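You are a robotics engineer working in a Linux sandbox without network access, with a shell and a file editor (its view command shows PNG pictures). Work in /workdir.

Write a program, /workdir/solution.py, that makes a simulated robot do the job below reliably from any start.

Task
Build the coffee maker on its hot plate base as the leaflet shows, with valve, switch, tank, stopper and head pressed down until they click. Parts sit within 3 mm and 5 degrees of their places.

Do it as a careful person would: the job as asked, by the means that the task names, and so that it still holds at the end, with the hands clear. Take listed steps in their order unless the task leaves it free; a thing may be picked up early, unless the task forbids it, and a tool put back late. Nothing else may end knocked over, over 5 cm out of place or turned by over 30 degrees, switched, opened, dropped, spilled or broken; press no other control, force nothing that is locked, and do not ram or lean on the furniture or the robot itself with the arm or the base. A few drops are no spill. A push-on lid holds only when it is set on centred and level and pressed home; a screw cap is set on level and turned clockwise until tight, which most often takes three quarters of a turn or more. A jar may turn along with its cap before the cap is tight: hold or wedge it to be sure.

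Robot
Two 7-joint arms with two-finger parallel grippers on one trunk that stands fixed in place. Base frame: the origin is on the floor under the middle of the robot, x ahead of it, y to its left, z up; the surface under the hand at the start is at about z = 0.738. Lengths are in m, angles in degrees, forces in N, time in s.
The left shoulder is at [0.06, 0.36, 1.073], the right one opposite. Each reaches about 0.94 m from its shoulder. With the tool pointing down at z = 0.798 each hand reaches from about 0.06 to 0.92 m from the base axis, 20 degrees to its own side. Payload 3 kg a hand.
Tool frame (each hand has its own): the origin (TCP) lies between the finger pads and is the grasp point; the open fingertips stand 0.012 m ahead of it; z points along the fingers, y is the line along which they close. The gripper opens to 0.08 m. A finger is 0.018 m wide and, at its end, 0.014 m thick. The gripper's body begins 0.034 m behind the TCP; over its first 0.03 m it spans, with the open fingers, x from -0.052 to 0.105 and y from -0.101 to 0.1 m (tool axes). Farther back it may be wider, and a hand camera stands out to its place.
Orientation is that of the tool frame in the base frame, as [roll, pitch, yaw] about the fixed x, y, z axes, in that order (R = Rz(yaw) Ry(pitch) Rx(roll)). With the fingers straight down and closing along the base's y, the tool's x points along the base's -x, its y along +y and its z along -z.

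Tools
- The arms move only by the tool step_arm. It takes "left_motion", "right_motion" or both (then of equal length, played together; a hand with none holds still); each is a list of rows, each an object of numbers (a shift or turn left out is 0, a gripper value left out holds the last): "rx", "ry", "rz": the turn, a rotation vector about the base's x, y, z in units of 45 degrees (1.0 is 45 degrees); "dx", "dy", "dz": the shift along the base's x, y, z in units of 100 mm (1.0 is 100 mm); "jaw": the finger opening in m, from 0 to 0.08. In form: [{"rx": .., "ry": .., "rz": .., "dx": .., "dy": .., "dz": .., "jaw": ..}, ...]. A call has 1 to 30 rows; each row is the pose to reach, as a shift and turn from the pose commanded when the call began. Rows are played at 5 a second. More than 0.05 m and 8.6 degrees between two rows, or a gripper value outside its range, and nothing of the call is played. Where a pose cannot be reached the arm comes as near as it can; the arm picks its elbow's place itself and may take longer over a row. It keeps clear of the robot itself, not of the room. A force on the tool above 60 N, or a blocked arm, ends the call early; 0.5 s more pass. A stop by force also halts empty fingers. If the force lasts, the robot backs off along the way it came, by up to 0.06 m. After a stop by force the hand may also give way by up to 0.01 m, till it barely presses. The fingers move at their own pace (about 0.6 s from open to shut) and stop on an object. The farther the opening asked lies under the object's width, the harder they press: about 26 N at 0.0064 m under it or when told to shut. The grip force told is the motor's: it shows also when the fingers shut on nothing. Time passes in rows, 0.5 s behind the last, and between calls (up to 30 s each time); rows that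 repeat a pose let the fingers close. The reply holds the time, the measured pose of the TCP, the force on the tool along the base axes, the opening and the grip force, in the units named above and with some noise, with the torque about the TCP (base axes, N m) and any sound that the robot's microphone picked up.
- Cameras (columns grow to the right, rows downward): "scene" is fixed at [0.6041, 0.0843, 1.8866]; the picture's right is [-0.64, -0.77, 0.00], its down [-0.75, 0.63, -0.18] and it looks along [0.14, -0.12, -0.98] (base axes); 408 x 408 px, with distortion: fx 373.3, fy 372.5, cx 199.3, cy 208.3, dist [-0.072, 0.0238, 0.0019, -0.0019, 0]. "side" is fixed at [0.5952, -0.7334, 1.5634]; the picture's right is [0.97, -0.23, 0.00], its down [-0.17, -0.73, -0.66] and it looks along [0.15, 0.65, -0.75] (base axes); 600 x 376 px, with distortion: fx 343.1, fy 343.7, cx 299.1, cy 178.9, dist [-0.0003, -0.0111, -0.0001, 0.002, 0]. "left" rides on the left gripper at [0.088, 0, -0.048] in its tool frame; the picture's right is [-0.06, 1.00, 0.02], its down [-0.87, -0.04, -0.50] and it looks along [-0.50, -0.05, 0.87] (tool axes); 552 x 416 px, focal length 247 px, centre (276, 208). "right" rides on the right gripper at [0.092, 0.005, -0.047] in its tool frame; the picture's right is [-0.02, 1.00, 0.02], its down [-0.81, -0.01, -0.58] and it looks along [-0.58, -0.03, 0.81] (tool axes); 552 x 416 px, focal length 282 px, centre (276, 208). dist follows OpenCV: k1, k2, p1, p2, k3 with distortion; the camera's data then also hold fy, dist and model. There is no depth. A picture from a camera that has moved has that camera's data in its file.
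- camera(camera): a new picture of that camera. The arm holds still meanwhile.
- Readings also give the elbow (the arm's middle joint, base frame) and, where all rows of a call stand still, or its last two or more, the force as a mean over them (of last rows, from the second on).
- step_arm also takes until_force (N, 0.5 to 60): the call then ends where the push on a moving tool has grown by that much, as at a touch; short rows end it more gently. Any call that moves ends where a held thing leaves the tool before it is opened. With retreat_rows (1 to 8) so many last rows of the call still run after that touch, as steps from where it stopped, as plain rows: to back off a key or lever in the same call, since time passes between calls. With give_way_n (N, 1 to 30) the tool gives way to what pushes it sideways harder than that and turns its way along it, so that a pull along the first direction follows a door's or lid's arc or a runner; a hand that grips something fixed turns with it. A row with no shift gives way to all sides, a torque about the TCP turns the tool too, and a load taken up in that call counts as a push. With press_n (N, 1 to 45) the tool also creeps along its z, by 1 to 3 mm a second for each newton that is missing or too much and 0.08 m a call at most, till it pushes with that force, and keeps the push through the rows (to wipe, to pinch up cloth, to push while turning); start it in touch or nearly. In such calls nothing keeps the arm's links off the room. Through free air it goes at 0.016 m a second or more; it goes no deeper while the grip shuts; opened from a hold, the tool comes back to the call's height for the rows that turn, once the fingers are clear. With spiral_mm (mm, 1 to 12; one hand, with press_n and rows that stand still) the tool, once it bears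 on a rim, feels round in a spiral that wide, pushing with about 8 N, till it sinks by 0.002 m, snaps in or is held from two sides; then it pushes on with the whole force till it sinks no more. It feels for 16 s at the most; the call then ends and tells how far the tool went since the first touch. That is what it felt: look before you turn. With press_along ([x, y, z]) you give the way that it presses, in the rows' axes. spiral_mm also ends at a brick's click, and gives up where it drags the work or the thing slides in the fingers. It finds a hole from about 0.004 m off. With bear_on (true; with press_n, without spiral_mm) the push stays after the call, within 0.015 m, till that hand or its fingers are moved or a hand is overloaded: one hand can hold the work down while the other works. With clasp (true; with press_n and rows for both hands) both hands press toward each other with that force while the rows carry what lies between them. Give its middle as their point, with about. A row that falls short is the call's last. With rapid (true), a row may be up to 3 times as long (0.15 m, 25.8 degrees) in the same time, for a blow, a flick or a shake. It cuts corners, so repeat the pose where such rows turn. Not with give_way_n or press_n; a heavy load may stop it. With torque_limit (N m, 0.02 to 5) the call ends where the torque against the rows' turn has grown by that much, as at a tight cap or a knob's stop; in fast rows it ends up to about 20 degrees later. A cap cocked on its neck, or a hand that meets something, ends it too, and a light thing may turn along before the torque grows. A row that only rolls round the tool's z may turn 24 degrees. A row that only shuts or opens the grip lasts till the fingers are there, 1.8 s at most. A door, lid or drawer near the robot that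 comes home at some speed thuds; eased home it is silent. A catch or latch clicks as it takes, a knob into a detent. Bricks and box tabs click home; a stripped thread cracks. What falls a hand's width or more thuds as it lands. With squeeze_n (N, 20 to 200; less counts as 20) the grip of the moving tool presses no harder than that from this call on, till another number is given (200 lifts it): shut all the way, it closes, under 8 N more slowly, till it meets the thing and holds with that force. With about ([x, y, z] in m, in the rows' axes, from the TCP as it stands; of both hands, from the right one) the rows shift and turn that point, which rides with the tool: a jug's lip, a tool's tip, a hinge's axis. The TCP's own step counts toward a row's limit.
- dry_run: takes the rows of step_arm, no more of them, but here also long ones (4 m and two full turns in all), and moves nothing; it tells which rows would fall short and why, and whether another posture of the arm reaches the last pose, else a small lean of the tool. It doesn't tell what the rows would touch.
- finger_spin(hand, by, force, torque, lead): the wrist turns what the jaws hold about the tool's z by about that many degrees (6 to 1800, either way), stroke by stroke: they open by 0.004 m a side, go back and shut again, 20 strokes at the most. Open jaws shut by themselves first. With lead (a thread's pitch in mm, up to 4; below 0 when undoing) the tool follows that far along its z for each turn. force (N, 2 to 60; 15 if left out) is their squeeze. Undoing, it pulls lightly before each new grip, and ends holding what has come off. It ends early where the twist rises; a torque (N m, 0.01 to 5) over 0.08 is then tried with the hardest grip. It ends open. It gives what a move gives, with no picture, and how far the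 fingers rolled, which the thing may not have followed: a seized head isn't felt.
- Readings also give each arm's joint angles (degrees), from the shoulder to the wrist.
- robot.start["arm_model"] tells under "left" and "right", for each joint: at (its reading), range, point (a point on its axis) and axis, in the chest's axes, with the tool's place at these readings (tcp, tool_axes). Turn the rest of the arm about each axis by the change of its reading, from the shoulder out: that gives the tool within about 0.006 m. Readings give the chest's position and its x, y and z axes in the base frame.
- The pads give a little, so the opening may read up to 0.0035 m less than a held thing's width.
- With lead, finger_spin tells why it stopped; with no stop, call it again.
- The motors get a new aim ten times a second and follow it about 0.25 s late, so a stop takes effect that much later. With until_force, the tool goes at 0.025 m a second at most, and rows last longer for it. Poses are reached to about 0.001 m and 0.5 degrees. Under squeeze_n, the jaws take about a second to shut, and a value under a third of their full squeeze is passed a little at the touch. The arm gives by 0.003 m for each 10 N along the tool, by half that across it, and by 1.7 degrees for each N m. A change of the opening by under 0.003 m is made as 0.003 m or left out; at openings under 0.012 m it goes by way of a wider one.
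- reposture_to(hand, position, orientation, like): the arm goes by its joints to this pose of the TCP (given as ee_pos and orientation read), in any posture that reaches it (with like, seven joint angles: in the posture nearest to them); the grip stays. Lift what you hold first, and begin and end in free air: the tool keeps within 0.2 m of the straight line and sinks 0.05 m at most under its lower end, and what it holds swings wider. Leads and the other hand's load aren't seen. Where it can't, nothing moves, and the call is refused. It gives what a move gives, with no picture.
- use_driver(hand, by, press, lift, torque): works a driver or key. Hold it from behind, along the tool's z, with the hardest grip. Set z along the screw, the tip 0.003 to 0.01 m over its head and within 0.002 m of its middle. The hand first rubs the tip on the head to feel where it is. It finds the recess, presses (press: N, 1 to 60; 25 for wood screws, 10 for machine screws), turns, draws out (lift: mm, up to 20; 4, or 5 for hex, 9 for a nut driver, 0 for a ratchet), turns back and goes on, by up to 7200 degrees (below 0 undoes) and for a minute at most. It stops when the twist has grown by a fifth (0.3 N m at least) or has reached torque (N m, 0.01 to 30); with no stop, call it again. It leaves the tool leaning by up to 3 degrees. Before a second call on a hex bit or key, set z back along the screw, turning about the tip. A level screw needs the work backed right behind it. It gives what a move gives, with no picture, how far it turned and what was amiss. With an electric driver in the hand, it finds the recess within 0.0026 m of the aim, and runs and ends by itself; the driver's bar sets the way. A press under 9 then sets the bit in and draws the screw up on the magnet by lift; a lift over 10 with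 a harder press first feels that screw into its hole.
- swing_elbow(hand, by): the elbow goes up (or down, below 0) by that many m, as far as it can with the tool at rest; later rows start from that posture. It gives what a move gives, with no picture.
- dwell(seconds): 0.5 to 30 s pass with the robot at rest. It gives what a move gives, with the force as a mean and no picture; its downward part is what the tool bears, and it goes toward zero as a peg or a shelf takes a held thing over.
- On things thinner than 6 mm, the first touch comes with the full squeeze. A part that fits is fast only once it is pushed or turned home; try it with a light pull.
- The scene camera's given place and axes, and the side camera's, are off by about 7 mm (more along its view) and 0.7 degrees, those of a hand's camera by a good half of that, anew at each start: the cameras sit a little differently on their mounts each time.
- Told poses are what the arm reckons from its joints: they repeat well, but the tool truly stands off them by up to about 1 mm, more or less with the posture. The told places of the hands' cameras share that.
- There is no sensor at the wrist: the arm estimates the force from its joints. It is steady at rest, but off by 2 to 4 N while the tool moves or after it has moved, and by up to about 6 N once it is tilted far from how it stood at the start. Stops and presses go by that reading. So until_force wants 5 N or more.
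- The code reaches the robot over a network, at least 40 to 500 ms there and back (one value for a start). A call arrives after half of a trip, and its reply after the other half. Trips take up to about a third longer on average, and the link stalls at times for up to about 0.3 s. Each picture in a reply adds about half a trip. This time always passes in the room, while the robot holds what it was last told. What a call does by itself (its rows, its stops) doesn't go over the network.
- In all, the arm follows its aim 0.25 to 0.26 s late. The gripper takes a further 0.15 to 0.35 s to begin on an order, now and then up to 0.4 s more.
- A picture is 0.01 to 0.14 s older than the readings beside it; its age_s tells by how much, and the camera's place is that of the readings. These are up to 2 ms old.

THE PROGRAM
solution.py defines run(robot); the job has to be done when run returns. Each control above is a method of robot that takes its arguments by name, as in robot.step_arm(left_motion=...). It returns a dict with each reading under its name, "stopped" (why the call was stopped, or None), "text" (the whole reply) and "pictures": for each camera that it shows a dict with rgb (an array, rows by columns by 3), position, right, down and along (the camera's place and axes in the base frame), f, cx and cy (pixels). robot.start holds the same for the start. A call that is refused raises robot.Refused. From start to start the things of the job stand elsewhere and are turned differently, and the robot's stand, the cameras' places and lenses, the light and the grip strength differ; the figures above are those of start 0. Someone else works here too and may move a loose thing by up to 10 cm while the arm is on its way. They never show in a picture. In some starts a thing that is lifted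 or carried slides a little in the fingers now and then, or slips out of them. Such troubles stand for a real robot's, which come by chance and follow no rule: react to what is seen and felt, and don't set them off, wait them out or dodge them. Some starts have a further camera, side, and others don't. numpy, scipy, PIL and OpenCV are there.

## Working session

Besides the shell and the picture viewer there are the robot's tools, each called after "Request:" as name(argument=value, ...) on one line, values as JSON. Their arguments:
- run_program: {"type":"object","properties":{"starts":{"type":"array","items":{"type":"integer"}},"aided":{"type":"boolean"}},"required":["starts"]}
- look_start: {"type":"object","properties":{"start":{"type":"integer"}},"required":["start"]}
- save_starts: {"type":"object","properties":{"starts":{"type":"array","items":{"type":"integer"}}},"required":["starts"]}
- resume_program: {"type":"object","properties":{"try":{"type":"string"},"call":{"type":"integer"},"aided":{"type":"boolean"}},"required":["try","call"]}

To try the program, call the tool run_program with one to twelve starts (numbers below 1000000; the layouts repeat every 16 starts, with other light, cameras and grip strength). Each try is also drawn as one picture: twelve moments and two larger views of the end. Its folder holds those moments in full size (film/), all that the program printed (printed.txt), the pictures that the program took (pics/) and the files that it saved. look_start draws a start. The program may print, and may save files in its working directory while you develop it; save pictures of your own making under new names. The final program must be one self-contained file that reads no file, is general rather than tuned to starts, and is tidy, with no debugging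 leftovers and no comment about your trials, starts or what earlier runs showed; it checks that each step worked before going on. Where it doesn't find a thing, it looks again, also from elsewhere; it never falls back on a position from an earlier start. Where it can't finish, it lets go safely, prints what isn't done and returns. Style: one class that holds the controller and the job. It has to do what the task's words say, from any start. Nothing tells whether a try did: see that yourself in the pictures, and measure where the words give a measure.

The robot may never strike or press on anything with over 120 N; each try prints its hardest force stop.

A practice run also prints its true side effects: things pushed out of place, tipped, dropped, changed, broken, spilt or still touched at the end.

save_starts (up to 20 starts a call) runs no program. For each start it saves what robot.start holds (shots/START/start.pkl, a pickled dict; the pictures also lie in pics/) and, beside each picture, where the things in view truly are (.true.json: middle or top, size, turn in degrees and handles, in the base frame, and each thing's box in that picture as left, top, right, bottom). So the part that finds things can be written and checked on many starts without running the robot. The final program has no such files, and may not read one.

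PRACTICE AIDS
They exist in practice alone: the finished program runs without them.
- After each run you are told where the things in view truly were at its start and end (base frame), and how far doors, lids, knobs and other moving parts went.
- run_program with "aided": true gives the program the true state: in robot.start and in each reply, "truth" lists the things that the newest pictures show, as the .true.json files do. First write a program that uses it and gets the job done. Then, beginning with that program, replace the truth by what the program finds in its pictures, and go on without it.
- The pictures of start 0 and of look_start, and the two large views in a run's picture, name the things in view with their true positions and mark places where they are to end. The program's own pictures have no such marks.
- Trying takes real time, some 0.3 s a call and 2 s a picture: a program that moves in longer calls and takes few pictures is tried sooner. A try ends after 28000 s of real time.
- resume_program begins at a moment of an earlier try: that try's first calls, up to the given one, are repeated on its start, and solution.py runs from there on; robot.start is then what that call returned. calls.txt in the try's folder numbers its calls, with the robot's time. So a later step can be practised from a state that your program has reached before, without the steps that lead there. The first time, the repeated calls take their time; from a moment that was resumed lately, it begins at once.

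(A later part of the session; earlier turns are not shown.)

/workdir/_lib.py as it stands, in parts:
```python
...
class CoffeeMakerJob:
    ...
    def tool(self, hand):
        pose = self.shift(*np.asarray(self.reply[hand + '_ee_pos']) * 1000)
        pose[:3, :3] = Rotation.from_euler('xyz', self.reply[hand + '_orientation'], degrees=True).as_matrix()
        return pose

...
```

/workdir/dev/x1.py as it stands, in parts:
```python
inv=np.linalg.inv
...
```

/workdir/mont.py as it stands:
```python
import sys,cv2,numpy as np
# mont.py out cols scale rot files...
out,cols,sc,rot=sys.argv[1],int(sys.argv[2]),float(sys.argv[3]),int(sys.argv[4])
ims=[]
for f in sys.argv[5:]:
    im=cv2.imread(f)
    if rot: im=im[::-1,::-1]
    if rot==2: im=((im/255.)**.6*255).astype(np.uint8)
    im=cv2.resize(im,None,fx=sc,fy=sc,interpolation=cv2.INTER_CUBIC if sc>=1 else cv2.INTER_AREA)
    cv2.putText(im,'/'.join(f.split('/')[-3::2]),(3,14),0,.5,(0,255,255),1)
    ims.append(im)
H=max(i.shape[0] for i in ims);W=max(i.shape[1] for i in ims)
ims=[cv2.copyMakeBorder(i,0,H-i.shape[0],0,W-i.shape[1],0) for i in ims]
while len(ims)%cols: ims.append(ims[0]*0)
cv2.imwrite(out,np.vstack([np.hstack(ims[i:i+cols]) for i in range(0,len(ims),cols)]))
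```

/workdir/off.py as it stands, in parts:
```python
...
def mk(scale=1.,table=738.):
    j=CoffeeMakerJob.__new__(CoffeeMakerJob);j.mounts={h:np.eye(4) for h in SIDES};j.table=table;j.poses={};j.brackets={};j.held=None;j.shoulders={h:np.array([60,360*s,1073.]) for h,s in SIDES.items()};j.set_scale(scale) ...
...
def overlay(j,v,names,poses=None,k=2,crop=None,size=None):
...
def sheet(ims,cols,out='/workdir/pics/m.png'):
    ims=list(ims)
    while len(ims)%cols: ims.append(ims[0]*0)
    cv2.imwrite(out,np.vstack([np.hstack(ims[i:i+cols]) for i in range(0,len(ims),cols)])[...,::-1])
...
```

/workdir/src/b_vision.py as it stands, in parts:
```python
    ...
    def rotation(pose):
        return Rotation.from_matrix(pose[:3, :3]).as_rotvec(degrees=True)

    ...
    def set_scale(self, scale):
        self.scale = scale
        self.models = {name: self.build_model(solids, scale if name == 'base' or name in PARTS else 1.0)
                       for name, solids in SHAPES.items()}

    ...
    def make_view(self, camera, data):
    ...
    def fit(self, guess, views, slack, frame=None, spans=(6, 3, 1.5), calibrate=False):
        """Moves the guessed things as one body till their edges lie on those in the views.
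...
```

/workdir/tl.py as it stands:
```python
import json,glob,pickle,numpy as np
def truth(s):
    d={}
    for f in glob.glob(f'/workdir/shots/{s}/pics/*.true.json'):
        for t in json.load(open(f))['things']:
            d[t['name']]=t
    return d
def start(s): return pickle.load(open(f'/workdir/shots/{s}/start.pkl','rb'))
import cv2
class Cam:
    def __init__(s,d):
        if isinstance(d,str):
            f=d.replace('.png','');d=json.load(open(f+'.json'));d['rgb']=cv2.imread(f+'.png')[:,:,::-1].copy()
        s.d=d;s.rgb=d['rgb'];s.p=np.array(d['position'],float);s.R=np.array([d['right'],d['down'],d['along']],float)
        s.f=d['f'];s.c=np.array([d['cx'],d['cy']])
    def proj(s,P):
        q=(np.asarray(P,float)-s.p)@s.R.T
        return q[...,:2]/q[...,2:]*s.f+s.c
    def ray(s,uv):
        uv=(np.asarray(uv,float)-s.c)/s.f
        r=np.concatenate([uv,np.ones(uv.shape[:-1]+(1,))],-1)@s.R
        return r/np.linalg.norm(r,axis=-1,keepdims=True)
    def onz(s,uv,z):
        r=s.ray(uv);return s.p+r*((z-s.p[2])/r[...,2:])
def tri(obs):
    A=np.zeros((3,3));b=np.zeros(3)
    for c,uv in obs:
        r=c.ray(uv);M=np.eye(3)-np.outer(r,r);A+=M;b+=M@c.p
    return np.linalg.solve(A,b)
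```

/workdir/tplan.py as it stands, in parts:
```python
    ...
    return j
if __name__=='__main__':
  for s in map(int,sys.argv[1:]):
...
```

```bash
cd /workdir; sed -n '24,200p' runs/008_start10/log.txt | cut -c1-230
```

```text
  #24 step r 27 [-229.9 -419.8 88.2]  -> [469.8 -419.9 1108.5] F [-1.4 0.8 1.4] w80.1 g0 q 13 138 6 66 -13 {"right joints allow a turn about the tool's z of": [180.0, -210.0]}
  #25 repo r 1 [0.0 0.0 0.0]  -> [470.0 -420.3 1108.3] F [-0.7 2.1 1.1] w80.1 g0 q -4 138 -1 66 -6 
cal 0.9810208515293061 0.9998638109389125 735.0 [650.7 53.6 738.5 -0.0 -0.0 -89.8] ['[-2.4 0.1 -7.2 -0.6 0.1 -0.0]', '[2.6 -1.9 0.4 0.1 0.1 -0.0]']
===== switch left 7.592400387481348
  #26 step l 18 [153.3 -530.0 -276.3]  -> [622.8 -110.4 831.3] F [0.8 2.1 2.3] w50.1 g0 q 10 88 -19 38 38 {"left joints allow a turn about the tool's z of": [260.0, -110.0]}
  #27 cam left 
pre 0.95 177 [-0.7 -2.0 -0.0 0.0 -0.0 0.2]
  #28 step l 3 [-1.0 1.8 -34.6]  -> [622.4 -108.1 797.1] F [-0.4 1.3 -0.5] w50.1 g0 q 9 87 -19 35 38 {"left joints allow a turn about the tool's z of": [270.0, -110.0]}
  #29 cam left 
pre 0.94 180 [-0.2 0.1 -0.0 0.0 0.0 0.3]
  #30 step l 3 [0.0 0.0 0.0]  -> [622.4 -108.1 797.2] F [-0.4 1.3 -0.5] w29.1 g0 q 9 87 -19 35 38 {"left joints allow a turn about the tool's z of": [270.0, -110.0]}
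  #31 step l 3 [-0.5 -0.4 -0.5]  -> [621.4 -108.9 796.3] F [-0.9 1.1 1.5] w29.1 g0 q 9 88 -20 34 39 {"left joints allow a turn about the tool's z of": [270.0, -110.0]}
  #32 step l 3 [0.5 0.4 0.4]  -> [621.8 -107.9 797.2] F [-0.6 0.2 0.1] w29.1 g0 q 9 87 -19 35 39 {"left joints allow a turn about the tool's z of": [270.0, -110.0]}
  #33 step l 3 [0.1 -0.6 -0.5]  -> [622.9 -108.8 796.1] F [-1.7 0.8 0.1] w29.1 g0 q 9 87 -20 35 39 {"left joints allow a turn about the tool's z of": [270.0, -110.0]}
  #34 step l 8 [-1.0 0.3 -24.4] {'until_force': 8} -> [621.5 -108.4 772.4] F [0.1 1.3 1.3] w29.1 g0 q 9 86 -20 33 39 {"left joints allow a turn about the tool's z of": [270.0, -110.0]}
  #35 step l 3 [0.4 -0.1 -0.7]  -> [621.2 -108.5 771.4] F [0.2 2.6 0.3] w29.1 g0 q 8 87 -20 32 40 {"left joints allow a turn about the tool's z of": [270.0, -110.0]}
  #36 step l 3 [0.7 -0.0 0.3]  -> [622.3 -108.0 771.6] F [-0.3 1.1 -0.4] w29.1 g0 q 9 86 -20 33 38 {"left joints allow a turn about the tool's z of": [270.0, -110.0]}
  #37 step l 3 [-0.4 -0.5 0.1]  -> [622.3 -108.2 771.7] F [-0.5 0.8 -0.2] w29.1 g0 q 9 86 -20 33 39 {"left joints allow a turn about the tool's z of": [270.0, -110.0]}
  #38 step l 3 [0.0 0.0 0.0]  -> [622.4 -109.0 772.0] F [-0.3 1.2 -0.2] w17.4 g34 q 8 86 -20 33 39 {"left joints allow a turn about the tool's z of": [270.0, -110.0]}
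width 17.4 18.597466883463774
  #39 step l 8 [0.0 0.0 60.0]  -> [621.7 -109.2 832.0] F [-1.2 3.0 1.2] w17.4 g34 q 10 88 -18 37 38 {"left joints allow a turn about the tool's z of": [270.0, -110.0]}
  #40 cam left 
inhand 0.95 99 [-0.1 -0.1 0.6 0.3 0.1 -0.1]
  #41 step l 6 [-26.6 78.5 3.4]  -> [595.6 -30.3 835.0] F [-0.1 0.9 0.3] w17.4 g34 q 5 107 -18 30 51 {"left joints allow a turn about the tool's z of": [280.0, -110.0]}
  #42 cam left 
machine 0.42 345 [-0.5 -0.5 -0.0 -0.0 -0.0 0.1]
inhand 0.82 66 [-0.6 0.1 0.4 -0.0 3.6 0.0]
  #43 step l 5 [-1.4 -0.1 -23.4]  -> [594.2 -30.9 812.3] F [0.6 1.1 0.0] w17.4 g34 q 1 108 -22 25 55 {"left joints allow a turn about the tool's z of": [290.0, -110.0]}
  #44 step l 3 [-0.0 0.5 -0.7]  -> [594.4 -30.2 811.0] F [0.3 1.0 -0.6] w17.4 g34 q 1 108 -22 24 56 {"left joints allow a turn about the tool's z of": [290.0, -110.0]}
  #45 step l 3 [-0.2 -0.2 0.6]  -> [594.3 -30.5 812.0] F [-1.3 1.9 -1.0] w17.4 g34 q 1 108 -22 25 55 {"left joints allow a turn about the tool's z of": [290.0, -110.0]}
  #46 cam left 
machine 0.46 320 [-0.0 0.4 -0.0 -0.0 0.0 0.1]
inhand 0.63 58 [-0.1 -0.1 -0.0 0.2 -0.4 -0.1]
  #47 step l 3 [0.2 0.1 -0.4]  -> [594.3 -30.4 811.9] F [-1.3 2.0 -1.0] w17.4 g34 q 1 108 -22 25 55 {"left joints allow a turn about the tool's z of": [290.0, -110.0]}
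  #48 step l 3 [0.2 0.0 -0.3]  -> [594.1 -30.3 810.7] F [1.1 1.5 1.2] w17.4 g34 q 1 108 -22 25 55 {"left joints allow a turn about the tool's z of": [290.0, -110.0]}
  #49 step l 3 [0.4 -0.1 0.9]  -> [595.1 -30.4 812.5] F [-0.4 1.1 1.8] w17.4 g34 q 1 108 -21 25 55 {"left joints allow a turn about the tool's z of": [290.0, -110.0]}
over [0.1 0.6 22.9 0.1 -0.2 0.1] False
  #50 step l 19 [-0.6 0.0 -30.9] {'until_force': 6} -> [595.0 -30.4 804.5] F [-0.2 0.8 1.0] w17.4 g34 q 1 107 -22 24 55 {'stopped': "stopped in row 8 (left hand): the force on the tool changed by as much as was asked; the commande
touch [0.1 0.5 14.9 0.1 -0.2 0.1] False
  #51 step l 3 [0.0 0.0 0.0] {'press_n': 12, 'spiral_mm': 3, 'press_along': [0, 0, -1]} -> [591.3 -31.5 795.3] F [-0.8 2.5 8.1] w17.4 g34 q 1 108 -22 23 56 {'stopped': 'stopped in row 3 (left hand): it sank and bears again, or is 
spiral [1.2 -3.3 5.7 -0.0 -0.2 -0.1] False
  #52 step l 5 [0.0 0.0 0.0] {'press_n': 12, 'press_along': [0, 0, -1]} -> [591.4 -31.5 795.1] F [-2.1 4.1 11.0] w17.4 g34 q 1 107 -22 23 55 {"left joints allow a turn about the tool's z of": [290.0, -110.0]}
press [1.3 -3.2 5.5 -0.1 -0.3 -0.1] False
  #53 step l 5 [0.0 0.0 0.0] {'press_n': 20, 'press_along': [0, 0, -1]} -> [591.6 -31.3 794.7] F [-4.2 6.4 18.8] w17.4 g34 q 1 107 -22 23 55 {"left joints allow a turn about the tool's z of": [290.0, -110.0]}
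press [1.1 -3.1 5.1 -0.2 -0.3 -0.1] False
  #54 step l 5 [0.0 0.0 0.0] {'press_n': 30, 'press_along': [0, 0, -1]} -> [592.4 -31.3 789.0] F [-4.5 7.2 24.4] w17.4 g34 q 0 107 -22 23 56 {"left joints allow a turn about the tool's z of": [290.0, -110.0], 'heard': 'snap'}
press [1.1 -2.1 -0.6 0.1 -0.3 0.0] False
  #55 step l 5 [0.0 0.0 0.0] {'press_n': 42, 'press_along': [0, 0, -1]} -> [592.6 -31.4 788.9] F [-9.7 11.9 40.5] w17.4 g34 q 0 107 -22 22 56 {"left joints allow a turn about the tool's z of": [290.0, -110.0]}
press [1.2 -1.8 -0.7 0.3 -0.3 0.0] False
  #56 cam left 
true [0.9 0.6 -2.2 0.0 0.0 -0.4]
  #57 step l 3 [0.0 0.0 0.0]  -> [593.2 -31.5 789.1] F [0.0 1.6 2.0] w28.5 g0 q 0 107 -22 22 56 {"left joints allow a turn about the tool's z of": [290.0, -110.0]}
  #58 step l 7 [0.0 0.0 40.0]  -> [591.8 -31.0 808.1] F [-0.1 2.2 1.0] w28.5 g0 q 1 108 -21 24 55 {"left joints allow a turn about the tool's z of": [290.0, -110.0]}
  #59 step l 3 [0.0 0.0 0.0]  -> [591.8 -31.0 808.0] F [-0.1 2.1 1.0] w69.6 g0 q 1 108 -21 24 55 {"left joints allow a turn about the tool's z of": [290.0, -110.0]}
  #60 cam left 
  #61 step l 5 [-2.7 59.9 10.1]  -> [588.5 29.2 818.3] F [-0.2 1.1 0.3] w69.6 g0 q 0 117 -21 20 51 {"left joints allow a turn about the tool's z of": [290.0, -120.0]}
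  #62 cam left 
RESULT switch 0.97 [0.3 -2.8 0.7 -1.1 0.2 0.3] true [0.9 0.6 -2.2 0.0 0.0 -0.4] 0 False
===== valve left 8.121547605349381
  #63 step l 8 [10.2 202.2 12.7]  -> [599.1 231.0 831.0] F [0.1 0.3 1.8] w49.5 g0 q 10 122 -5 37 17 {"left joints allow a turn about the tool's z of": [260.0, -140.0]}
  #64 cam left 
pre 1.00 76 [-0.3 -2.0 0.0 -0.0 0.0 -0.0]
  #65 step l 3 [-2.4 0.7 -35.0]  -> [596.5 231.8 795.5] F [2.0 1.9 1.7] w49.5 g0 q 9 122 -6 33 18 {"left joints allow a turn about the tool's z of": [260.0, -140.0]}
  #66 cam left 
pre 0.91 75 [-0.1 0.2 0.0 -0.0 0.0 -0.0]
  #67 step l 3 [0.0 0.0 0.0]  -> [596.4 231.6 795.6] F [2.0 1.9 1.7] w23.4 g0 q 9 122 -6 33 18 {"left joints allow a turn about the tool's z of": [260.0, -140.0]}
  #68 step l 3 [0.4 0.1 0.4]  -> [596.4 231.7 795.6] F [1.9 1.9 1.7] w23.4 g0 q 9 122 -6 33 18 {"left joints allow a turn about the tool's z of": [260.0, -140.0]}
  #69 step l 3 [0.4 0.0 0.4]  -> [597.2 231.7 796.2] F [0.9 1.2 0.8] w23.4 g0 q 9 122 -6 33 18 {"left joints allow a turn about the tool's z of": [260.0, -140.0]}
  #70 step l 3 [-0.4 0.0 -0.2]  -> [597.2 231.9 796.3] F [-0.1 2.9 0.7] w23.4 g0 q 9 122 -6 33 18 {"left joints allow a turn about the tool's z of": [260.0, -140.0]}
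  #71 step l 9 [-0.4 -0.2 -25.3] {'until_force': 8} -> [596.3 231.0 771.1] F [-0.2 -0.1 2.4] w23.4 g0 q 8 121 -7 31 18 {"left joints allow a turn about the tool's z of": [260.0, -140.0]}
  #72 step l 3 [0.5 0.7 -0.1]  -> [597.0 231.7 771.1] F [-1.1 -0.3 2.2] w23.4 g0 q 8 121 -6 30 18 {"left joints allow a turn about the tool's z of": [260.0, -140.0]}
  #73 step l 3 [-0.2 0.0 -0.1]  -> [597.1 231.9 771.1] F [-1.0 1.5 1.9] w23.4 g0 q 8 121 -7 31 18 {"left joints allow a turn about the tool's z of": [260.0, -140.0]}
  #74 step l 3 [-0.3 -0.2 -0.1]  -> [597.1 232.1 771.1] F [-1.0 1.6 1.9] w23.4 g0 q 8 121 -7 31 18 {"left joints allow a turn about the tool's z of": [260.0, -140.0]}
  #75 step l 3 [0.0 0.0 0.0]  -> [596.7 231.8 771.0] F [-1.9 0.6 1.5] w13.5 g34 q 8 121 -7 30 18 {"left joints allow a turn about the tool's z of": [260.0, -140.0]}
width 13.5 13.998093353144775
  #76 step l 8 [0.0 0.0 60.0]  -> [596.5 232.3 830.4] F [-0.5 0.4 -0.1] w13.5 g34 q 9 123 -5 37 17 {"left joints allow a turn about the tool's z of": [260.0, -140.0]}
  #77 cam left 
inhand 1.00 50 [-0.2 0.1 0.4 -0.1 -3.5 -0.0]
  #78 step l 13 [18.2 -111.3 1.3]  -> [614.8 120.8 831.8] F [-0.2 1.4 1.1] w13.5 g34 q 12 108 -4 47 25 {"left joints allow a turn about the tool's z of": [260.0, -130.0]}
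  #79 cam left 
machine 0.77 300 [0.8 -0.3 -0.0 -0.0 -0.0 -0.1]
inhand 1.00 49 [0.2 0.0 -0.4 0.2 1.4 0.0]
  #80 step l 6 [-0.2 -0.6 -24.5]  -> [614.2 119.7 807.2] F [0.1 0.0 0.0] w13.5 g34 q 11 109 -6 42 26 {"left joints allow a turn about the tool's z of": [270.0, -130.0]}
  #81 step l 3 [0.4 0.5 0.1]  -> [615.0 120.1 807.5] F [-0.4 0.2 1.2] w13.5 g34 q 11 108 -5 43 26 {"left joints allow a turn about the tool's z of": [260.0, -130.0]}
  #82 step l 3 [-0.4 0.1 -0.2]  -> [614.7 120.6 807.4] F [-0.3 0.2 1.0] w13.5 g34 q 11 109 -6 42 26 {"left joints allow a turn about the tool's z of": [270.0, -130.0]}
  #83 cam left 
machine 0.75 240 [-0.3 -0.0 -0.0 -0.0 -0.0 0.0]
inhand 1.00 49 [0.2 0.0 -0.0 -0.1 -0.0 -0.0]
  #84 step l 3 [0.1 -0.1 -0.1]  -> [614.8 120.7 807.4] F [-0.1 0.0 1.8] w13.5 g34 q 11 109 -5 42 26 {"left joints allow a turn about the tool's z of": [260.0, -130.0]}
  #85 step l 3 [0.0 -0.2 -0.1]  -> [614.7 120.7 807.4] F [-1.0 0.8 1.6] w13.5 g34 q 11 109 -6 42 26 {"left joints allow a turn about the tool's z of": [270.0, -130.0]}
  #86 step l 3 [0.1 -0.2 -0.1]  -> [615.1 120.1 807.2] F [-0.4 1.2 1.6] w13.5 g34 q 11 108 -5 43 26 {"left joints allow a turn about the tool's z of": [260.0, -130.0]}
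over [0.5 0.2 21.4 -0.1 -0.2 0.1] False
  #87 step l 18 [-0.3 0.4 -29.4] {'until_force': 6} -> [615.0 119.9 800.4] F [0.4 -0.5 1.2] w13.5 g34 q 11 108 -5 42 26 {'stopped': "stopped in row 7 (left hand): the force on the tool changed by as much as was asked; the commande
touch [0.7 0.1 14.6 -0.2 -0.2 0.1] False
  #88 step l 3 [0.0 0.0 0.0] {'press_n': 12, 'spiral_mm': 3, 'press_along': [0, 0, -1]} -> [613.7 120.6 792.2] F [-1.5 0.9 9.3] w13.5 g34 q 10 109 -6 40 26 {'stopped': 'stopped in row 3 (left hand): it sank and bears again, or is 
spiral [-0.1 -0.9 6.4 0.4 -0.1 0.1] False
  #89 step l 5 [0.0 0.0 0.0] {'press_n': 12, 'press_along': [0, 0, -1]} -> [613.7 120.5 792.1] F [-4.8 2.8 10.8] w13.5 g34 q 10 109 -6 40 26 {"left joints allow a turn about the tool's z of": [260.0, -130.0]}
press [0.0 -1.0 6.3 0.3 -0.1 0.1] False
  #90 step l 5 [0.0 0.0 0.0] {'press_n': 20, 'press_along': [0, 0, -1]} -> [613.7 120.4 791.5] F [-8.4 4.5 18.7] w13.5 g34 q 10 109 -6 40 26 {"left joints allow a turn about the tool's z of": [270.0, -130.0]}
press [0.1 -0.9 5.7 0.4 -0.1 0.1] False
  #91 step l 5 [0.0 0.0 0.0] {'press_n': 30, 'press_along': [0, 0, -1]} -> [613.8 120.3 789.6] F [-12.2 6.3 27.8] w13.5 g34 q 10 109 -6 40 26 {"left joints allow a turn about the tool's z of": [270.0, -130.0]}
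press [0.2 -0.8 3.8 0.5 0.0 0.0] False
  #92 step l 5 [0.0 0.0 0.0] {'press_n': 42, 'press_along': [0, 0, -1]} -> [613.8 120.3 789.5] F [-17.4 8.7 40.5] w13.5 g34 q 10 109 -6 40 26 {"left joints allow a turn about the tool's z of": [270.0, -130.0]}
press [0.2 -0.7 3.7 0.6 0.0 0.0] False
  #93 cam left 
true [0.8 1.3 1.5 0.0 0.0 -0.3]
  #94 step l 3 [0.0 0.0 0.0]  -> [614.7 120.7 789.6] F [-0.9 1.8 1.4] w24.3 g0 q 10 108 -6 40 26 {"left joints allow a turn about the tool's z of": [260.0, -130.0]}
  #95 step l 7 [0.0 0.0 40.0]  -> [613.8 120.5 782.2] F [-0.8 0.6 2.5] w24.3 g0 q 10 108 -6 40 26 {'stopped': 'stopped in row 4 (left hand): the force on the tool passed its limit at 62 N (the readings are from after the stop); th
  #96 step l 3 [0.0 0.0 0.0]  -> [613.9 120.6 782.6] F [-0.8 1.3 2.5] w40.2 g0 q 10 108 -6 40 26 {"left joints allow a turn about the tool's z of": [260.0, -130.0], 'stops so far': '1, the hardest at 62 N'}
  #97 cam left 
  #98 step l 5 [1.2 60.0 10.0]  -> [614.5 166.3 789.4] F [3.9 -30.0 -11.3] w40.2 g0 q 11 113 -4 37 20 {"left joints allow a turn about the tool's z of": [260.0, -140.0], 'stops so far': '1, the hardest at 62 N'}
  #99 cam left 
RESULT valve 0.54 [-0.4 -3.4 5.9 1.7 -0.4 0.0] true [-44.2 2.5 7.5 0.0 0.0 0.7] 2 False
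===== tube left 4.3614235357619435
  #100 step l 16 [243.2 -120.5 191.8]  -> [749.8 117.9 931.8] F [-10.5 7.8 1.6] w39.9 g0 q 8 89 -13 45 16 {'stopped': 'stopped in row 12 (left hand): the force on the tool passed its limit at 70 N (the readings are from after the 
Traceback (most recent call last):
  File "solution.py", line 828, in run
    s.pick(n);s.bring();s.insert();s.release()
    ~~~~~~^^^
  File "solution.py", line 791, in pick
    (s.travel if z==60 else s.move)(h,g,jaw=max(50,p.pick.opening));v=s.look(h)
    ~~~~~~~~~~~~~~~~~~~~~~~~~~~~~~~^^^^^^^^^^^^^^^^^^^^^^^^^^^^^^^^
  File "solution.py", line 579, in travel
    raise Setback(self.reply['stopped'])
<run_path>.Setback: stopped in row 12 (left hand): the force on the tool passed its limit at 70 N (the readings are from after the stop); the commanded pose is now the measured one
```

View /workdir/runs/008_start10/film.png

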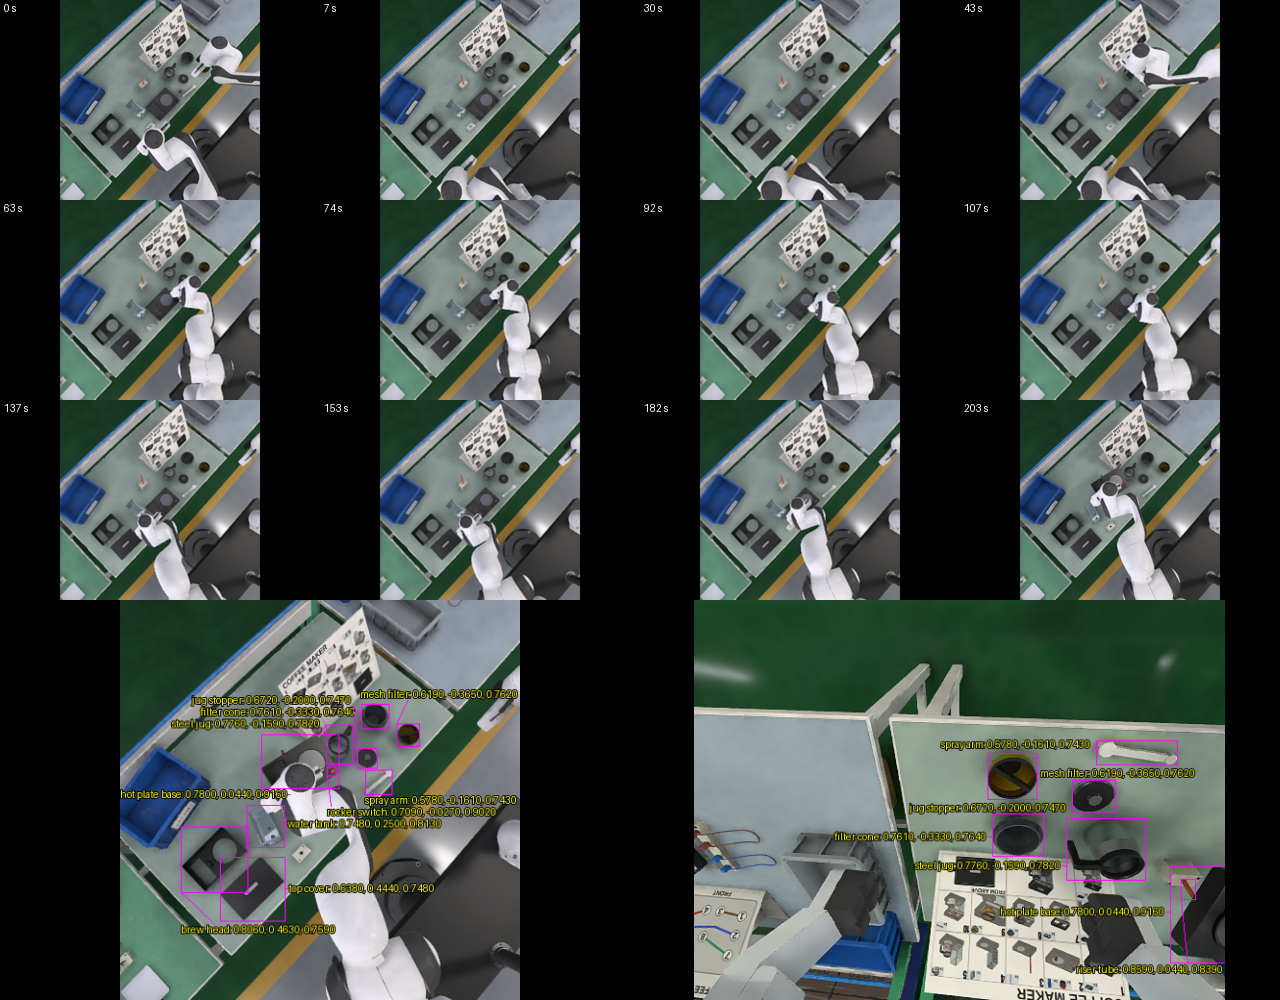

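```bash
cd /workdir && python3 - <<'EOF'
import re
t=open('runs/008_start10/texts.txt').read()
P=re.split(r'(?m)^(\d+) (?=step_arm|camera|reposture)',t)
D=dict(zip(P[1::2],P[2::2]))
for k in ['50','51','54','57','88','92','95']:
    print(k,' | '.join(l for l in D[k].splitlines() if not l.startswith(('right','chest')) and (k=='50' or not l.startswith(('left_el','left_j','left j','left_wi','left_f')))))
EOF
python3 mont.py pics/m.png 3 1.1 2 runs/008_start10/pics/{040,046,056,077,083,093}_left.png
```

```text
50 step_arm time: 96.2 | left_ee_pos: [0.595, -0.0304, 0.8045] | left_orientation: [179.7, 13.3, -179.5] | left_wrist_force: [-0.2, 0.8, 1.0] | left_wrist_torque: [-0.3, -0.06, 0.15] | left_width: 0.0174 | left_finger_force: 34.4 | left_joint angles: [34.8, 38.5, 1.5, 107.9, -22.0, 24.7, 55.7] | left_elbow: [0.2732, 0.209, 1.269] | left joints allow a turn about the tool's z of: [290.0, -110.0] | stopped in row 8 (left hand): the force on the tool changed by as much as was asked; the commanded pose now lies on the row's line, as far along as the tool got
51 step_arm time: 101.9 | left_ee_pos: [0.5913, -0.0315, 0.7953] | left_orientation: [179.7, 13.2, -179.7] | left_wrist_force: [0.7, 1.4, 2.8] | left_mean force: [-0.75, 2.55, 8.09] | left_wrist_torque: [-0.26, 0.08, 0.11] | the left tool went since the first touch: [-0.0036, -0.0009, -0.0093] | stopped in row 3 (left hand): it sank and bears again, or is held from two sides; the commanded pose is now the measured one
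54 step_arm time: 107.3 | left_ee_pos: [0.5924, -0.0313, 0.789] | left_orientation: [179.8, 13.3, -179.6] | left_wrist_force: [-5.9, 8.5, 29.8] | left_mean force: [-4.53, 7.15, 24.42] | left_wrist_torque: [-0.02, 0.21, 0.03] | heard: snap
57 step_arm time: 112.2 | left_ee_pos: [0.5932, -0.0315, 0.7891] | left_orientation: [-180.0, 13.4, -179.7] | left_wrist_force: [-0.1, 2.1, 1.9] | left_mean force: [0.02, 1.62, 2.03] | left_wrist_torque: [-0.39, 0.04, -0.03]
88 step_arm time: 176.1 | left_ee_pos: [0.6137, 0.1206, 0.7922] | left_orientation: [180.0, -6.8, -179.8] | left_wrist_force: [-0.1, 0.8, 1.3] | left_mean force: [-1.49, 0.88, 9.27] | left_wrist_torque: [-0.21, 0.01, 0.05] | the left tool went since the first touch: [-0.0014, 0.0005, -0.0085] | stopped in row 3 (left hand): it sank and bears again, or is held from two sides; the commanded pose is now the measured one
92 step_arm time: 183.3 | left_ee_pos: [0.6138, 0.1203, 0.7895] | left_orientation: [179.9, -6.6, -179.8] | left_wrist_force: [-18.1, 9.4, 42.3] | left_mean force: [-17.44, 8.68, 40.54] | left_wrist_torque: [-0.12, 0.17, 0.07]
95 step_arm time: 187.8 | left_ee_pos: [0.6138, 0.1205, 0.7822] | left_orientation: [179.9, -6.9, -180.0] | left_wrist_force: [-0.8, 0.6, 2.5] | left_wrist_torque: [-0.09, -0.13, 0.0] | stops so far: 1, the hardest at 62 N | stopped in row 4 (left hand): the force on the tool passed its limit at 62 N (the readings are from after the stop); the commanded pose is now the measured one[ WARN:0@0.008] global loadsave.cpp:275 findDecoder imread_('runs/008_start10/pics/040_left.png'): can't open/read file: check file path/integrity
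Traceback (most recent call last):
  File "/workdir/mont.py", line 7, in <module>
    if rot: im=im[::-1,::-1]
               ~~^^^^^^^^^^^
TypeError: 'NoneType' object is not subscriptable
```

View /workdir/pics/m.png

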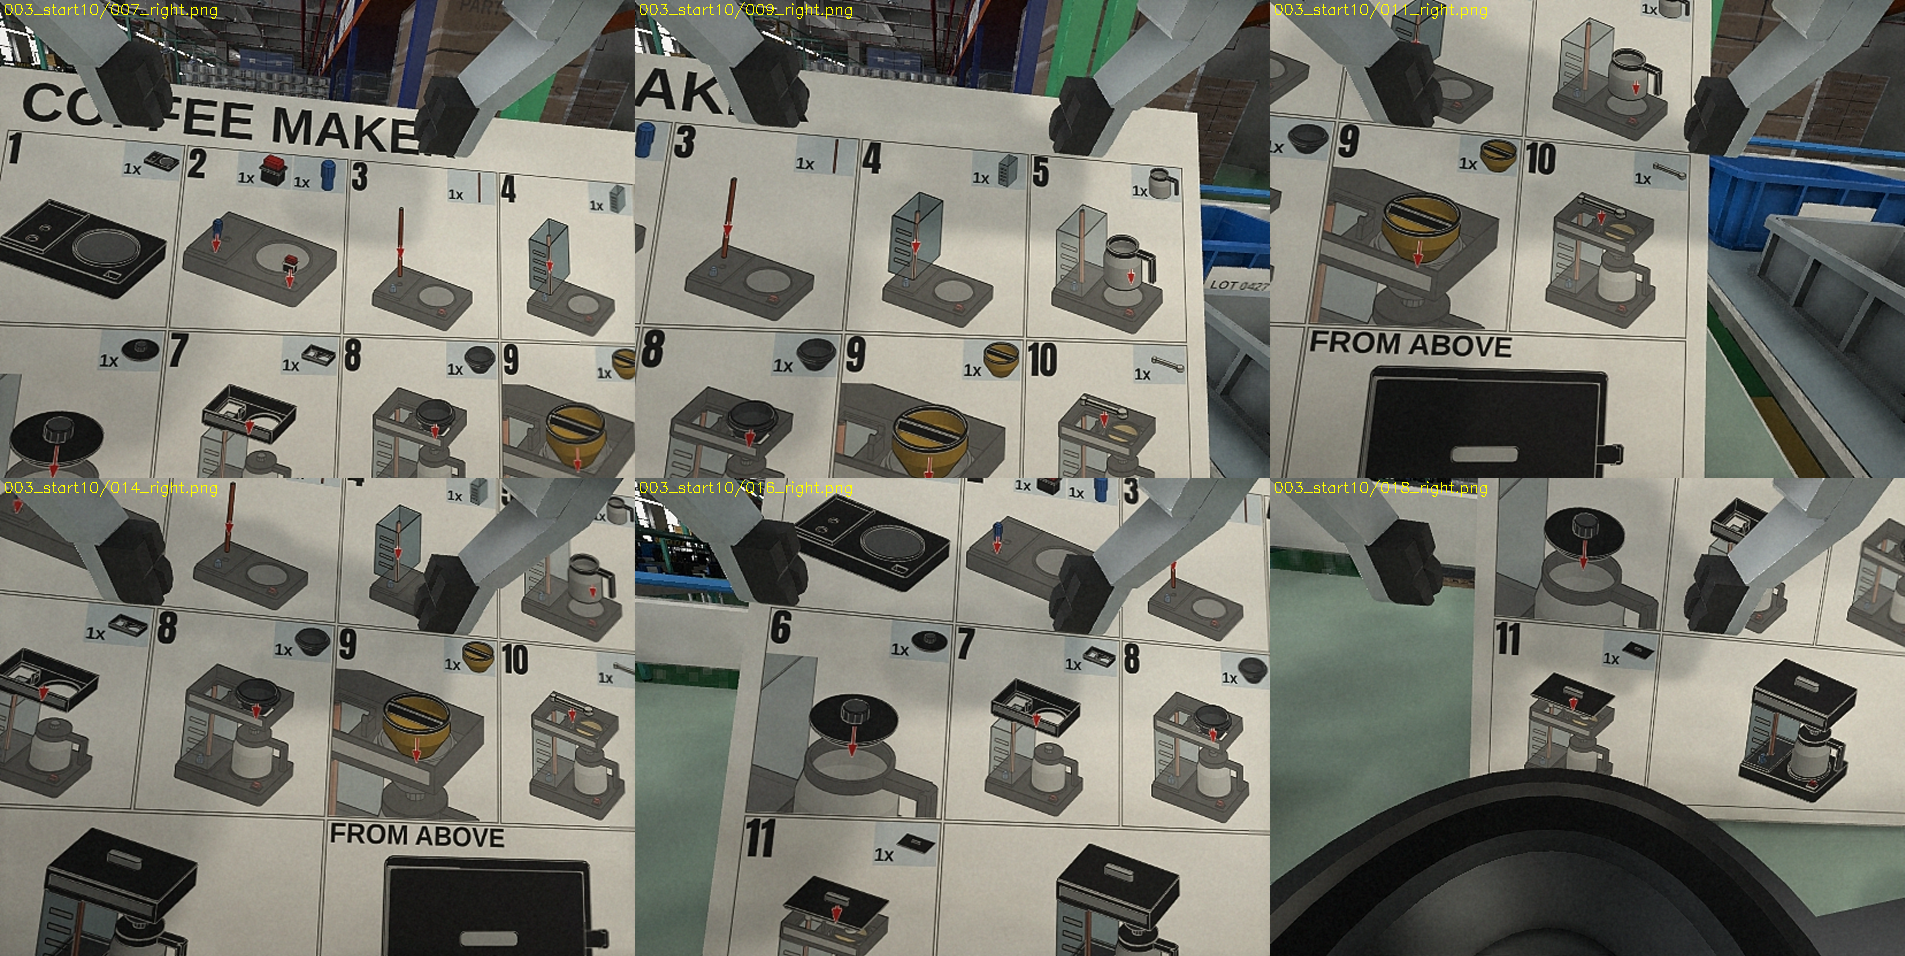

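```bash
cd /workdir && ls runs/008_start10/pics | grep png | tr '\n' ' '; cat runs/008_start10/pics/0[12]*_left.json | head -c 900; cat > rv.py <<'EOF'
from off import *
import os,re
class Run:
    def __init__(s,r):
        s.d=glob.glob(f'/workdir/runs/{r}')[0];s.S=pickle.load(open(s.d+'/states.pkl','rb'))
        cams=[int(l.split()[0]) for l in open(s.d+'/calls.txt') if l.strip().endswith('camera')]
        fs=sorted((f for f in glob.glob(s.d+'/pics/*.png') if not os.path.basename(f).startswith('000')),key=lambda f:int(os.path.basename(f).split('_')[0]))
        s.files=dict(zip(cams,fs))
    def job(s,n):
        d={k:pickle.loads(v) for k,v in s.S[min(n,max(s.S))].items()};j=mk(d['scale']);vars(j).update(d);return j
    def view(s,j,n):
        f=s.files[n];r=j.reply;j.reply=pickle.loads(s.S[n-1]['reply']);v=j.make_view('left' if 'left' in f else 'right',tl.Cam(f).d);j.reply=r;return v
if __name__=='__main__':
    R=Run(sys.argv[1]);k=float(sys.argv[2]);ims=[]
    for a in sys.argv[4:]:
        n=int(a.rstrip('r'));j=R.job(n);v=R.view(j,n)
        if j.held: j.poses[j.held.name]=j.tool(j.held.hand)@j.held.pose
        im=overlay(j,v,[] if a.endswith('r') else list(j.poses),k=k);cv2.putText(im,str(n),(3,14),0,.5,(255,255,0),1);ims.append(im)
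    sheet(ims,int(sys.argv[3]))
EOF
python3 rv.py 008_start10 1.15 3 40 46 56 77 83 93; python3 -c "
from off import *
S,D=pickle.load(open('ba.pkl','rb'));j=mk()
for s,d in D.items(): print(s,d[0],d[1],[np.r_[m[:3,3],j.rotation(m)] for m in d[2].values()])"
```

```text
000_left.png 000_right.png 000_scene.png 000_side.png 006_scene.png 008_left.png 011_left.png 013_left.png 016_left.png 021_right.png 024_right.png 027_right.png 029_right.png 035_left.png 037_left.png 051_left.png 053_left.png 058_left.png 071_left.png 076_left.png 078_left.png 081_left.png 083_left.png 096_left.png 098_left.png 103_left.png 115_left.png 120_left.png 122_left.png {"position": [0.5451, 0.1452, 1.0889], "right": [0.0334, 0.9981, 0.0502], "down": [0.8987, -0.052, 0.4354], "along": [0.4372, 0.0306, -0.8988], "f": 244.6, "cx": 276.0, "cy": 208.0, "age_s": 0.035}{"position": [0.7052, 0.2837, 1.0747], "right": [0.9985, -0.0185, 0.05], "down": [-0.0441, -0.8132, 0.5804], "along": [0.0299, -0.5817, -0.8129], "f": 244.6, "cx": 276.0, "cy": 208.0, "age_s": 0.037}{"position": [0.7634, 0.1288, 1.0905], "right": [0.1229, -0.9874, 0.0994], "down": [-0.9567, -0.0913, 0.2765], "along": [-0.2639, -0.1291, -0.9558], "f": 244.6, "cx": 276.0, "cy": 208.0, "age_s": 0.021}10 1.0 735.3 [array([-3.19,  0.39, -3.79, -0.39,  0.19, -0.  ]), array([ 2.89, -2.23,  2.83,  0.22,  0.05, -0.15])]
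0 0.9613034623217922 738.5 [array([-0.52, -2.34, -2.94, -0.04,  0.3 ,  0.05]), array([-3.36, -3.03, -7.12,  0.54, -0.18, -0.01])]
1 0.9833672776646298 740.25 [array([-2.6 ,  2.08,  3.45,  0.03, -0.19, -0.24]), array([ 0.27,  1.15,  1.73, -0.39, -0.23, -0.48])]
2 0.9545145960624575 733.05 [array([-3.26, -4.68,  0.81,  0.21, -0.21,  0.14]), array([-3.47, -2.37, -3.85,  0.08, -0.  ,  0.18])]
3 0.961642905634759 737.95 [array([-4.69,  3.68, -0.38, -0.3 , -0.26,  0.12]), array([ 1.03, -0.63,  2.53,  0.01,  0.4 , -0.43])]
4 0.9528173794976238 748.8 [array([-1.04,  4.41, -9.78,  0.11, -0.14,  0.78]), array([-1.32,  1.8 ,  9.31,  0.08, -0.18,  0.27])]
5 1.0054310930074677 733.65 [array([-0.77, -2.01,  4.68,  0.53, -0.39, -0.26]), array([ 6.13,  2.53,  0.77,  0.3 , -0.01, -0.02])]
6 0.9898167006109979 738.65 [array([ 1.4 , -2.81,  0.46, -0.36,  0.03,  0.05]), array([3.47, 5.06, 1.83, 0.33, 0.08, 0.16])]
7 0.9833672776646298 732.85 [array([-0.78, -1.95, -5.33,  0.09, -0.12, -0.12]), array([-1.67,  0.02,  0.74, -0.02,  0.03, -0.15])]
8 1.012559402579769 744.1 [array([ 1.46, -2.06, -1.6 , -0.12,  0.28,  0.11]), array([-2.78,  1.35,  0.48,  0.14,  0.14,  0.09])]
11 1.0196877121520704 741.75 [array([-0.88,  2.31,  3.56,  0.35, -0.  ,  0.09]), array([-1.72,  4.01,  2.62,  0.09,  0.51, -0.06])]
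12 1.0234215885947047 731.9 [array([ 1.49,  1.12, -3.8 ,  0.07,  0.41,  0.08]), array([-1.61,  1.23,  5.46, -0.04,  0.03, -0.12])]
13 0.976917854718262 736.35 [array([ 1.59, -2.63, -1.78,  0.07, -0.07,  0.11]), array([-2.27,  1.13, -0.25,  0.38,  0.25,  0.08])]
```

View /workdir/pics/m.png

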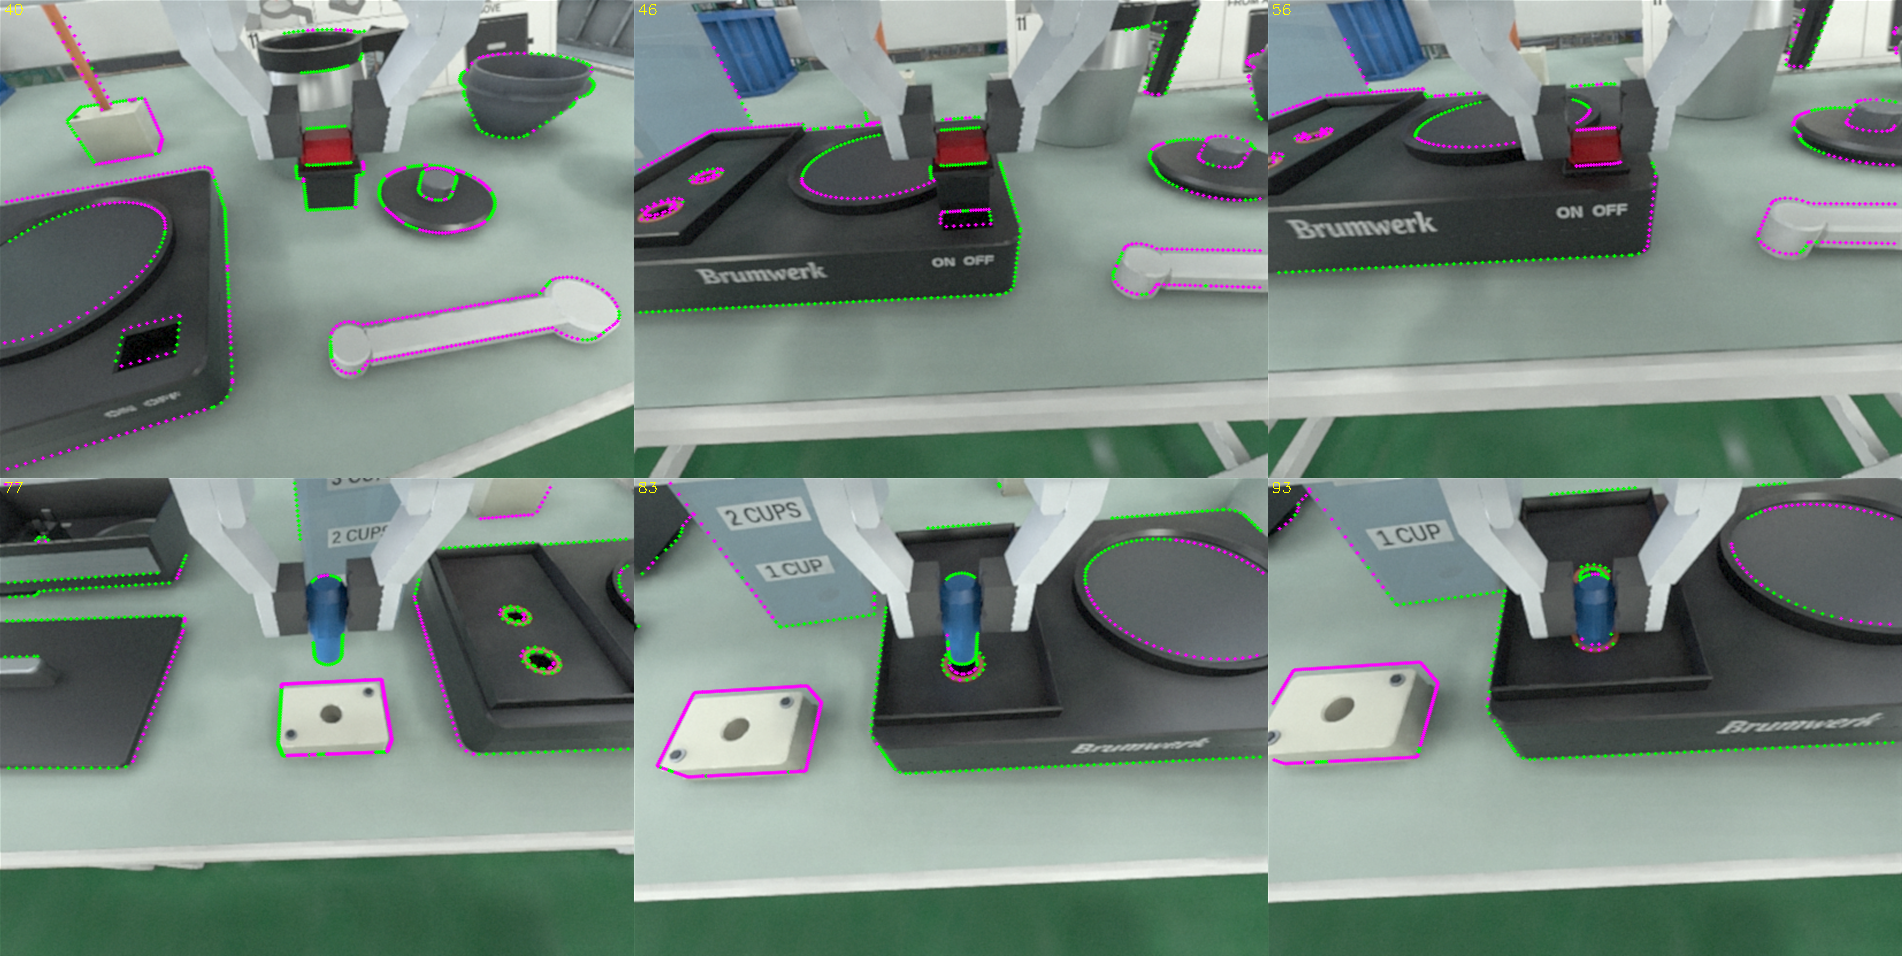

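```bash
cd /workdir && cat > t2.py <<'EOF'
from rv import *
S,D=pickle.load(open('ba.pkl','rb'))
R=Run('008_start10')
for n in sorted(R.files):
    if 'scene' in R.files[n] or n>93: continue
    j=R.job(n);j.set_scale(1.);j.table=735.3;j.mounts={h:m.copy() for h,m in D[10][2].items()};j.poses=dict(D[10][3])
    v=R.view(j,n)
    g={k:p for k,p in j.poses.items() if k in('base','arm','stopper','cone','mesh','cover','head','tank','jug')}
    f=j.fit(g,[v],(5,5,5,2,2,2),frame=v.tool,spans=(8,4,2,1.5))
    d=f.pose@np.linalg.inv(j.poses['base']);e=np.linalg.inv(d)@v.tool
    print(n,v.camera[0],'%.2f'%f.score,f.count,v.tool[:3,3].round(),'tool err world',(e-v.tool)[:3,3],j.rotation(e@np.linalg.inv(v.tool)),'told-vs-reply',(v.tool-j.tool(v.camera))[:3,3])
EOF
python3 t2.py
```

```text
7 l 0.93 431 [ 680.  280. 1049.] tool err world [ 0.09 -0.04  0.35] [0.01 0.03 0.  ] told-vs-reply [-0.54  0.03  0.02]
9 l 0.92 757 [ 620.  140. 1031.] tool err world [-0.27 -0.15  0.2 ] [ 0.04 -0.09  0.  ] told-vs-reply [-0.06  0.42  0.25]
11 l 0.86 599 [ 700.  200. 1030.] tool err world [ 0.28 -0.05  0.05] [0.07 0.1  0.02] told-vs-reply [-0.01 -0.26  0.41]
13 l 0.81 727 [ 700.  120. 1021.] tool err world [-0.81 -0.21 -0.42] [ 0.   -0.12  0.02] told-vs-reply [-0.29  0.07  0.58]
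17 r 0.91 522 [ 680. -160. 1050.] tool err world [ 0.33 -0.19 -0.17] [ 0.07  0.07 -0.  ] told-vs-reply [-0.05 -0.11  0.21]
19 r 0.95 786 [ 619.  -21. 1030.] tool err world [0.5  0.01 0.05] [ 0.02  0.03 -0.02] told-vs-reply [ 0.03 -0.22  0.07]
21 r 0.90 524 [ 700.  -80. 1030.] tool err world [-0.43 -0.12 -0.32] [-0.03 -0.11 -0.03] told-vs-reply [-0.21 -0.13  0.11]
23 r 0.92 754 [ 700.   -0. 1020.] tool err world [-0.48 -0.09 -0.24] [-0.03 -0.09 -0.03] told-vs-reply [-0.06  0.02  0.25]
27 l 0.89 719 [ 623. -110.  832.] tool err world [-0.64 -0.25  0.42] [ 0.08 -0.09  0.06] told-vs-reply [0.33 0.43 0.29]
29 l 0.86 499 [ 622. -108.  798.] tool err world [-0.2  -0.2  -0.47] [-0.05 -0.14 -0.02] told-vs-reply [-0.16  0.45  0.48]
40 l 0.87 673 [ 622. -109.  832.] tool err world [-0.57 -0.22  0.45] [ 0.08 -0.13  0.04] told-vs-reply [-0.01  0.36  0.07]
42 l 0.72 655 [595. -30. 835.] tool err world [-0.66 -0.14  0.42] [ 0.11 -0.2   0.04] told-vs-reply [-0.17  0.11 -0.27]
46 l 0.68 590 [594. -30. 812.] tool err world [-0.51 -0.25  0.05] [ 0.1  -0.08  0.04] told-vs-reply [-0.03  0.38  0.18]
56 l 0.67 416 [592. -31. 789.] tool err world [-0.22  0.66  0.34] [ 0.06  0.02 -0.11] told-vs-reply [-0.1  -0.03  0.28]
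60 l 0.71 554 [592. -31. 808.] tool err world [-0.23  0.15  0.13] [ 0.09 -0.08 -0.02] told-vs-reply [-0.28  0.25  0.3 ]
62 l 0.72 497 [588.  29. 819.] tool err world [-0.45  0.28  0.58] [ 0.06 -0.03  0.  ] told-vs-reply [-0.08 -0.23  0.23]
64 l 0.83 329 [599. 231. 831.] tool err world [-0.39  0.3  -0.05] [-0.12 -0.24 -0.01] told-vs-reply [-0.28  0.38 -0.1 ]
66 l 0.81 240 [596. 232. 796.] tool err world [-0.2  -0.15 -0.06] [-0.04 -0.05  0.13] told-vs-reply [-0.16  0.02  0.42]
77 l 0.84 332 [597. 232. 831.] tool err world [-0.76  0.93 -0.78] [-0.27 -0.36 -0.16] told-vs-reply [ 0.14 -0.    0.42]
79 l 0.70 424 [615. 121. 832.] tool err world [0.42 0.58 0.83] [-0.07  0.61 -0.1 ] told-vs-reply [-0.3  -0.08  0.45]
83 l 0.72 348 [614. 121. 808.] tool err world [-0.68  0.09  1.11] [ 0.09  0.08 -0.08] told-vs-reply [-0.42  0.21  0.23]
93 l 0.71 271 [614. 120. 790.] tool err world [-0.7   0.11  1.16] [ 0.41  0.52 -0.04] told-vs-reply [-0.15  0.03  0.38]
```

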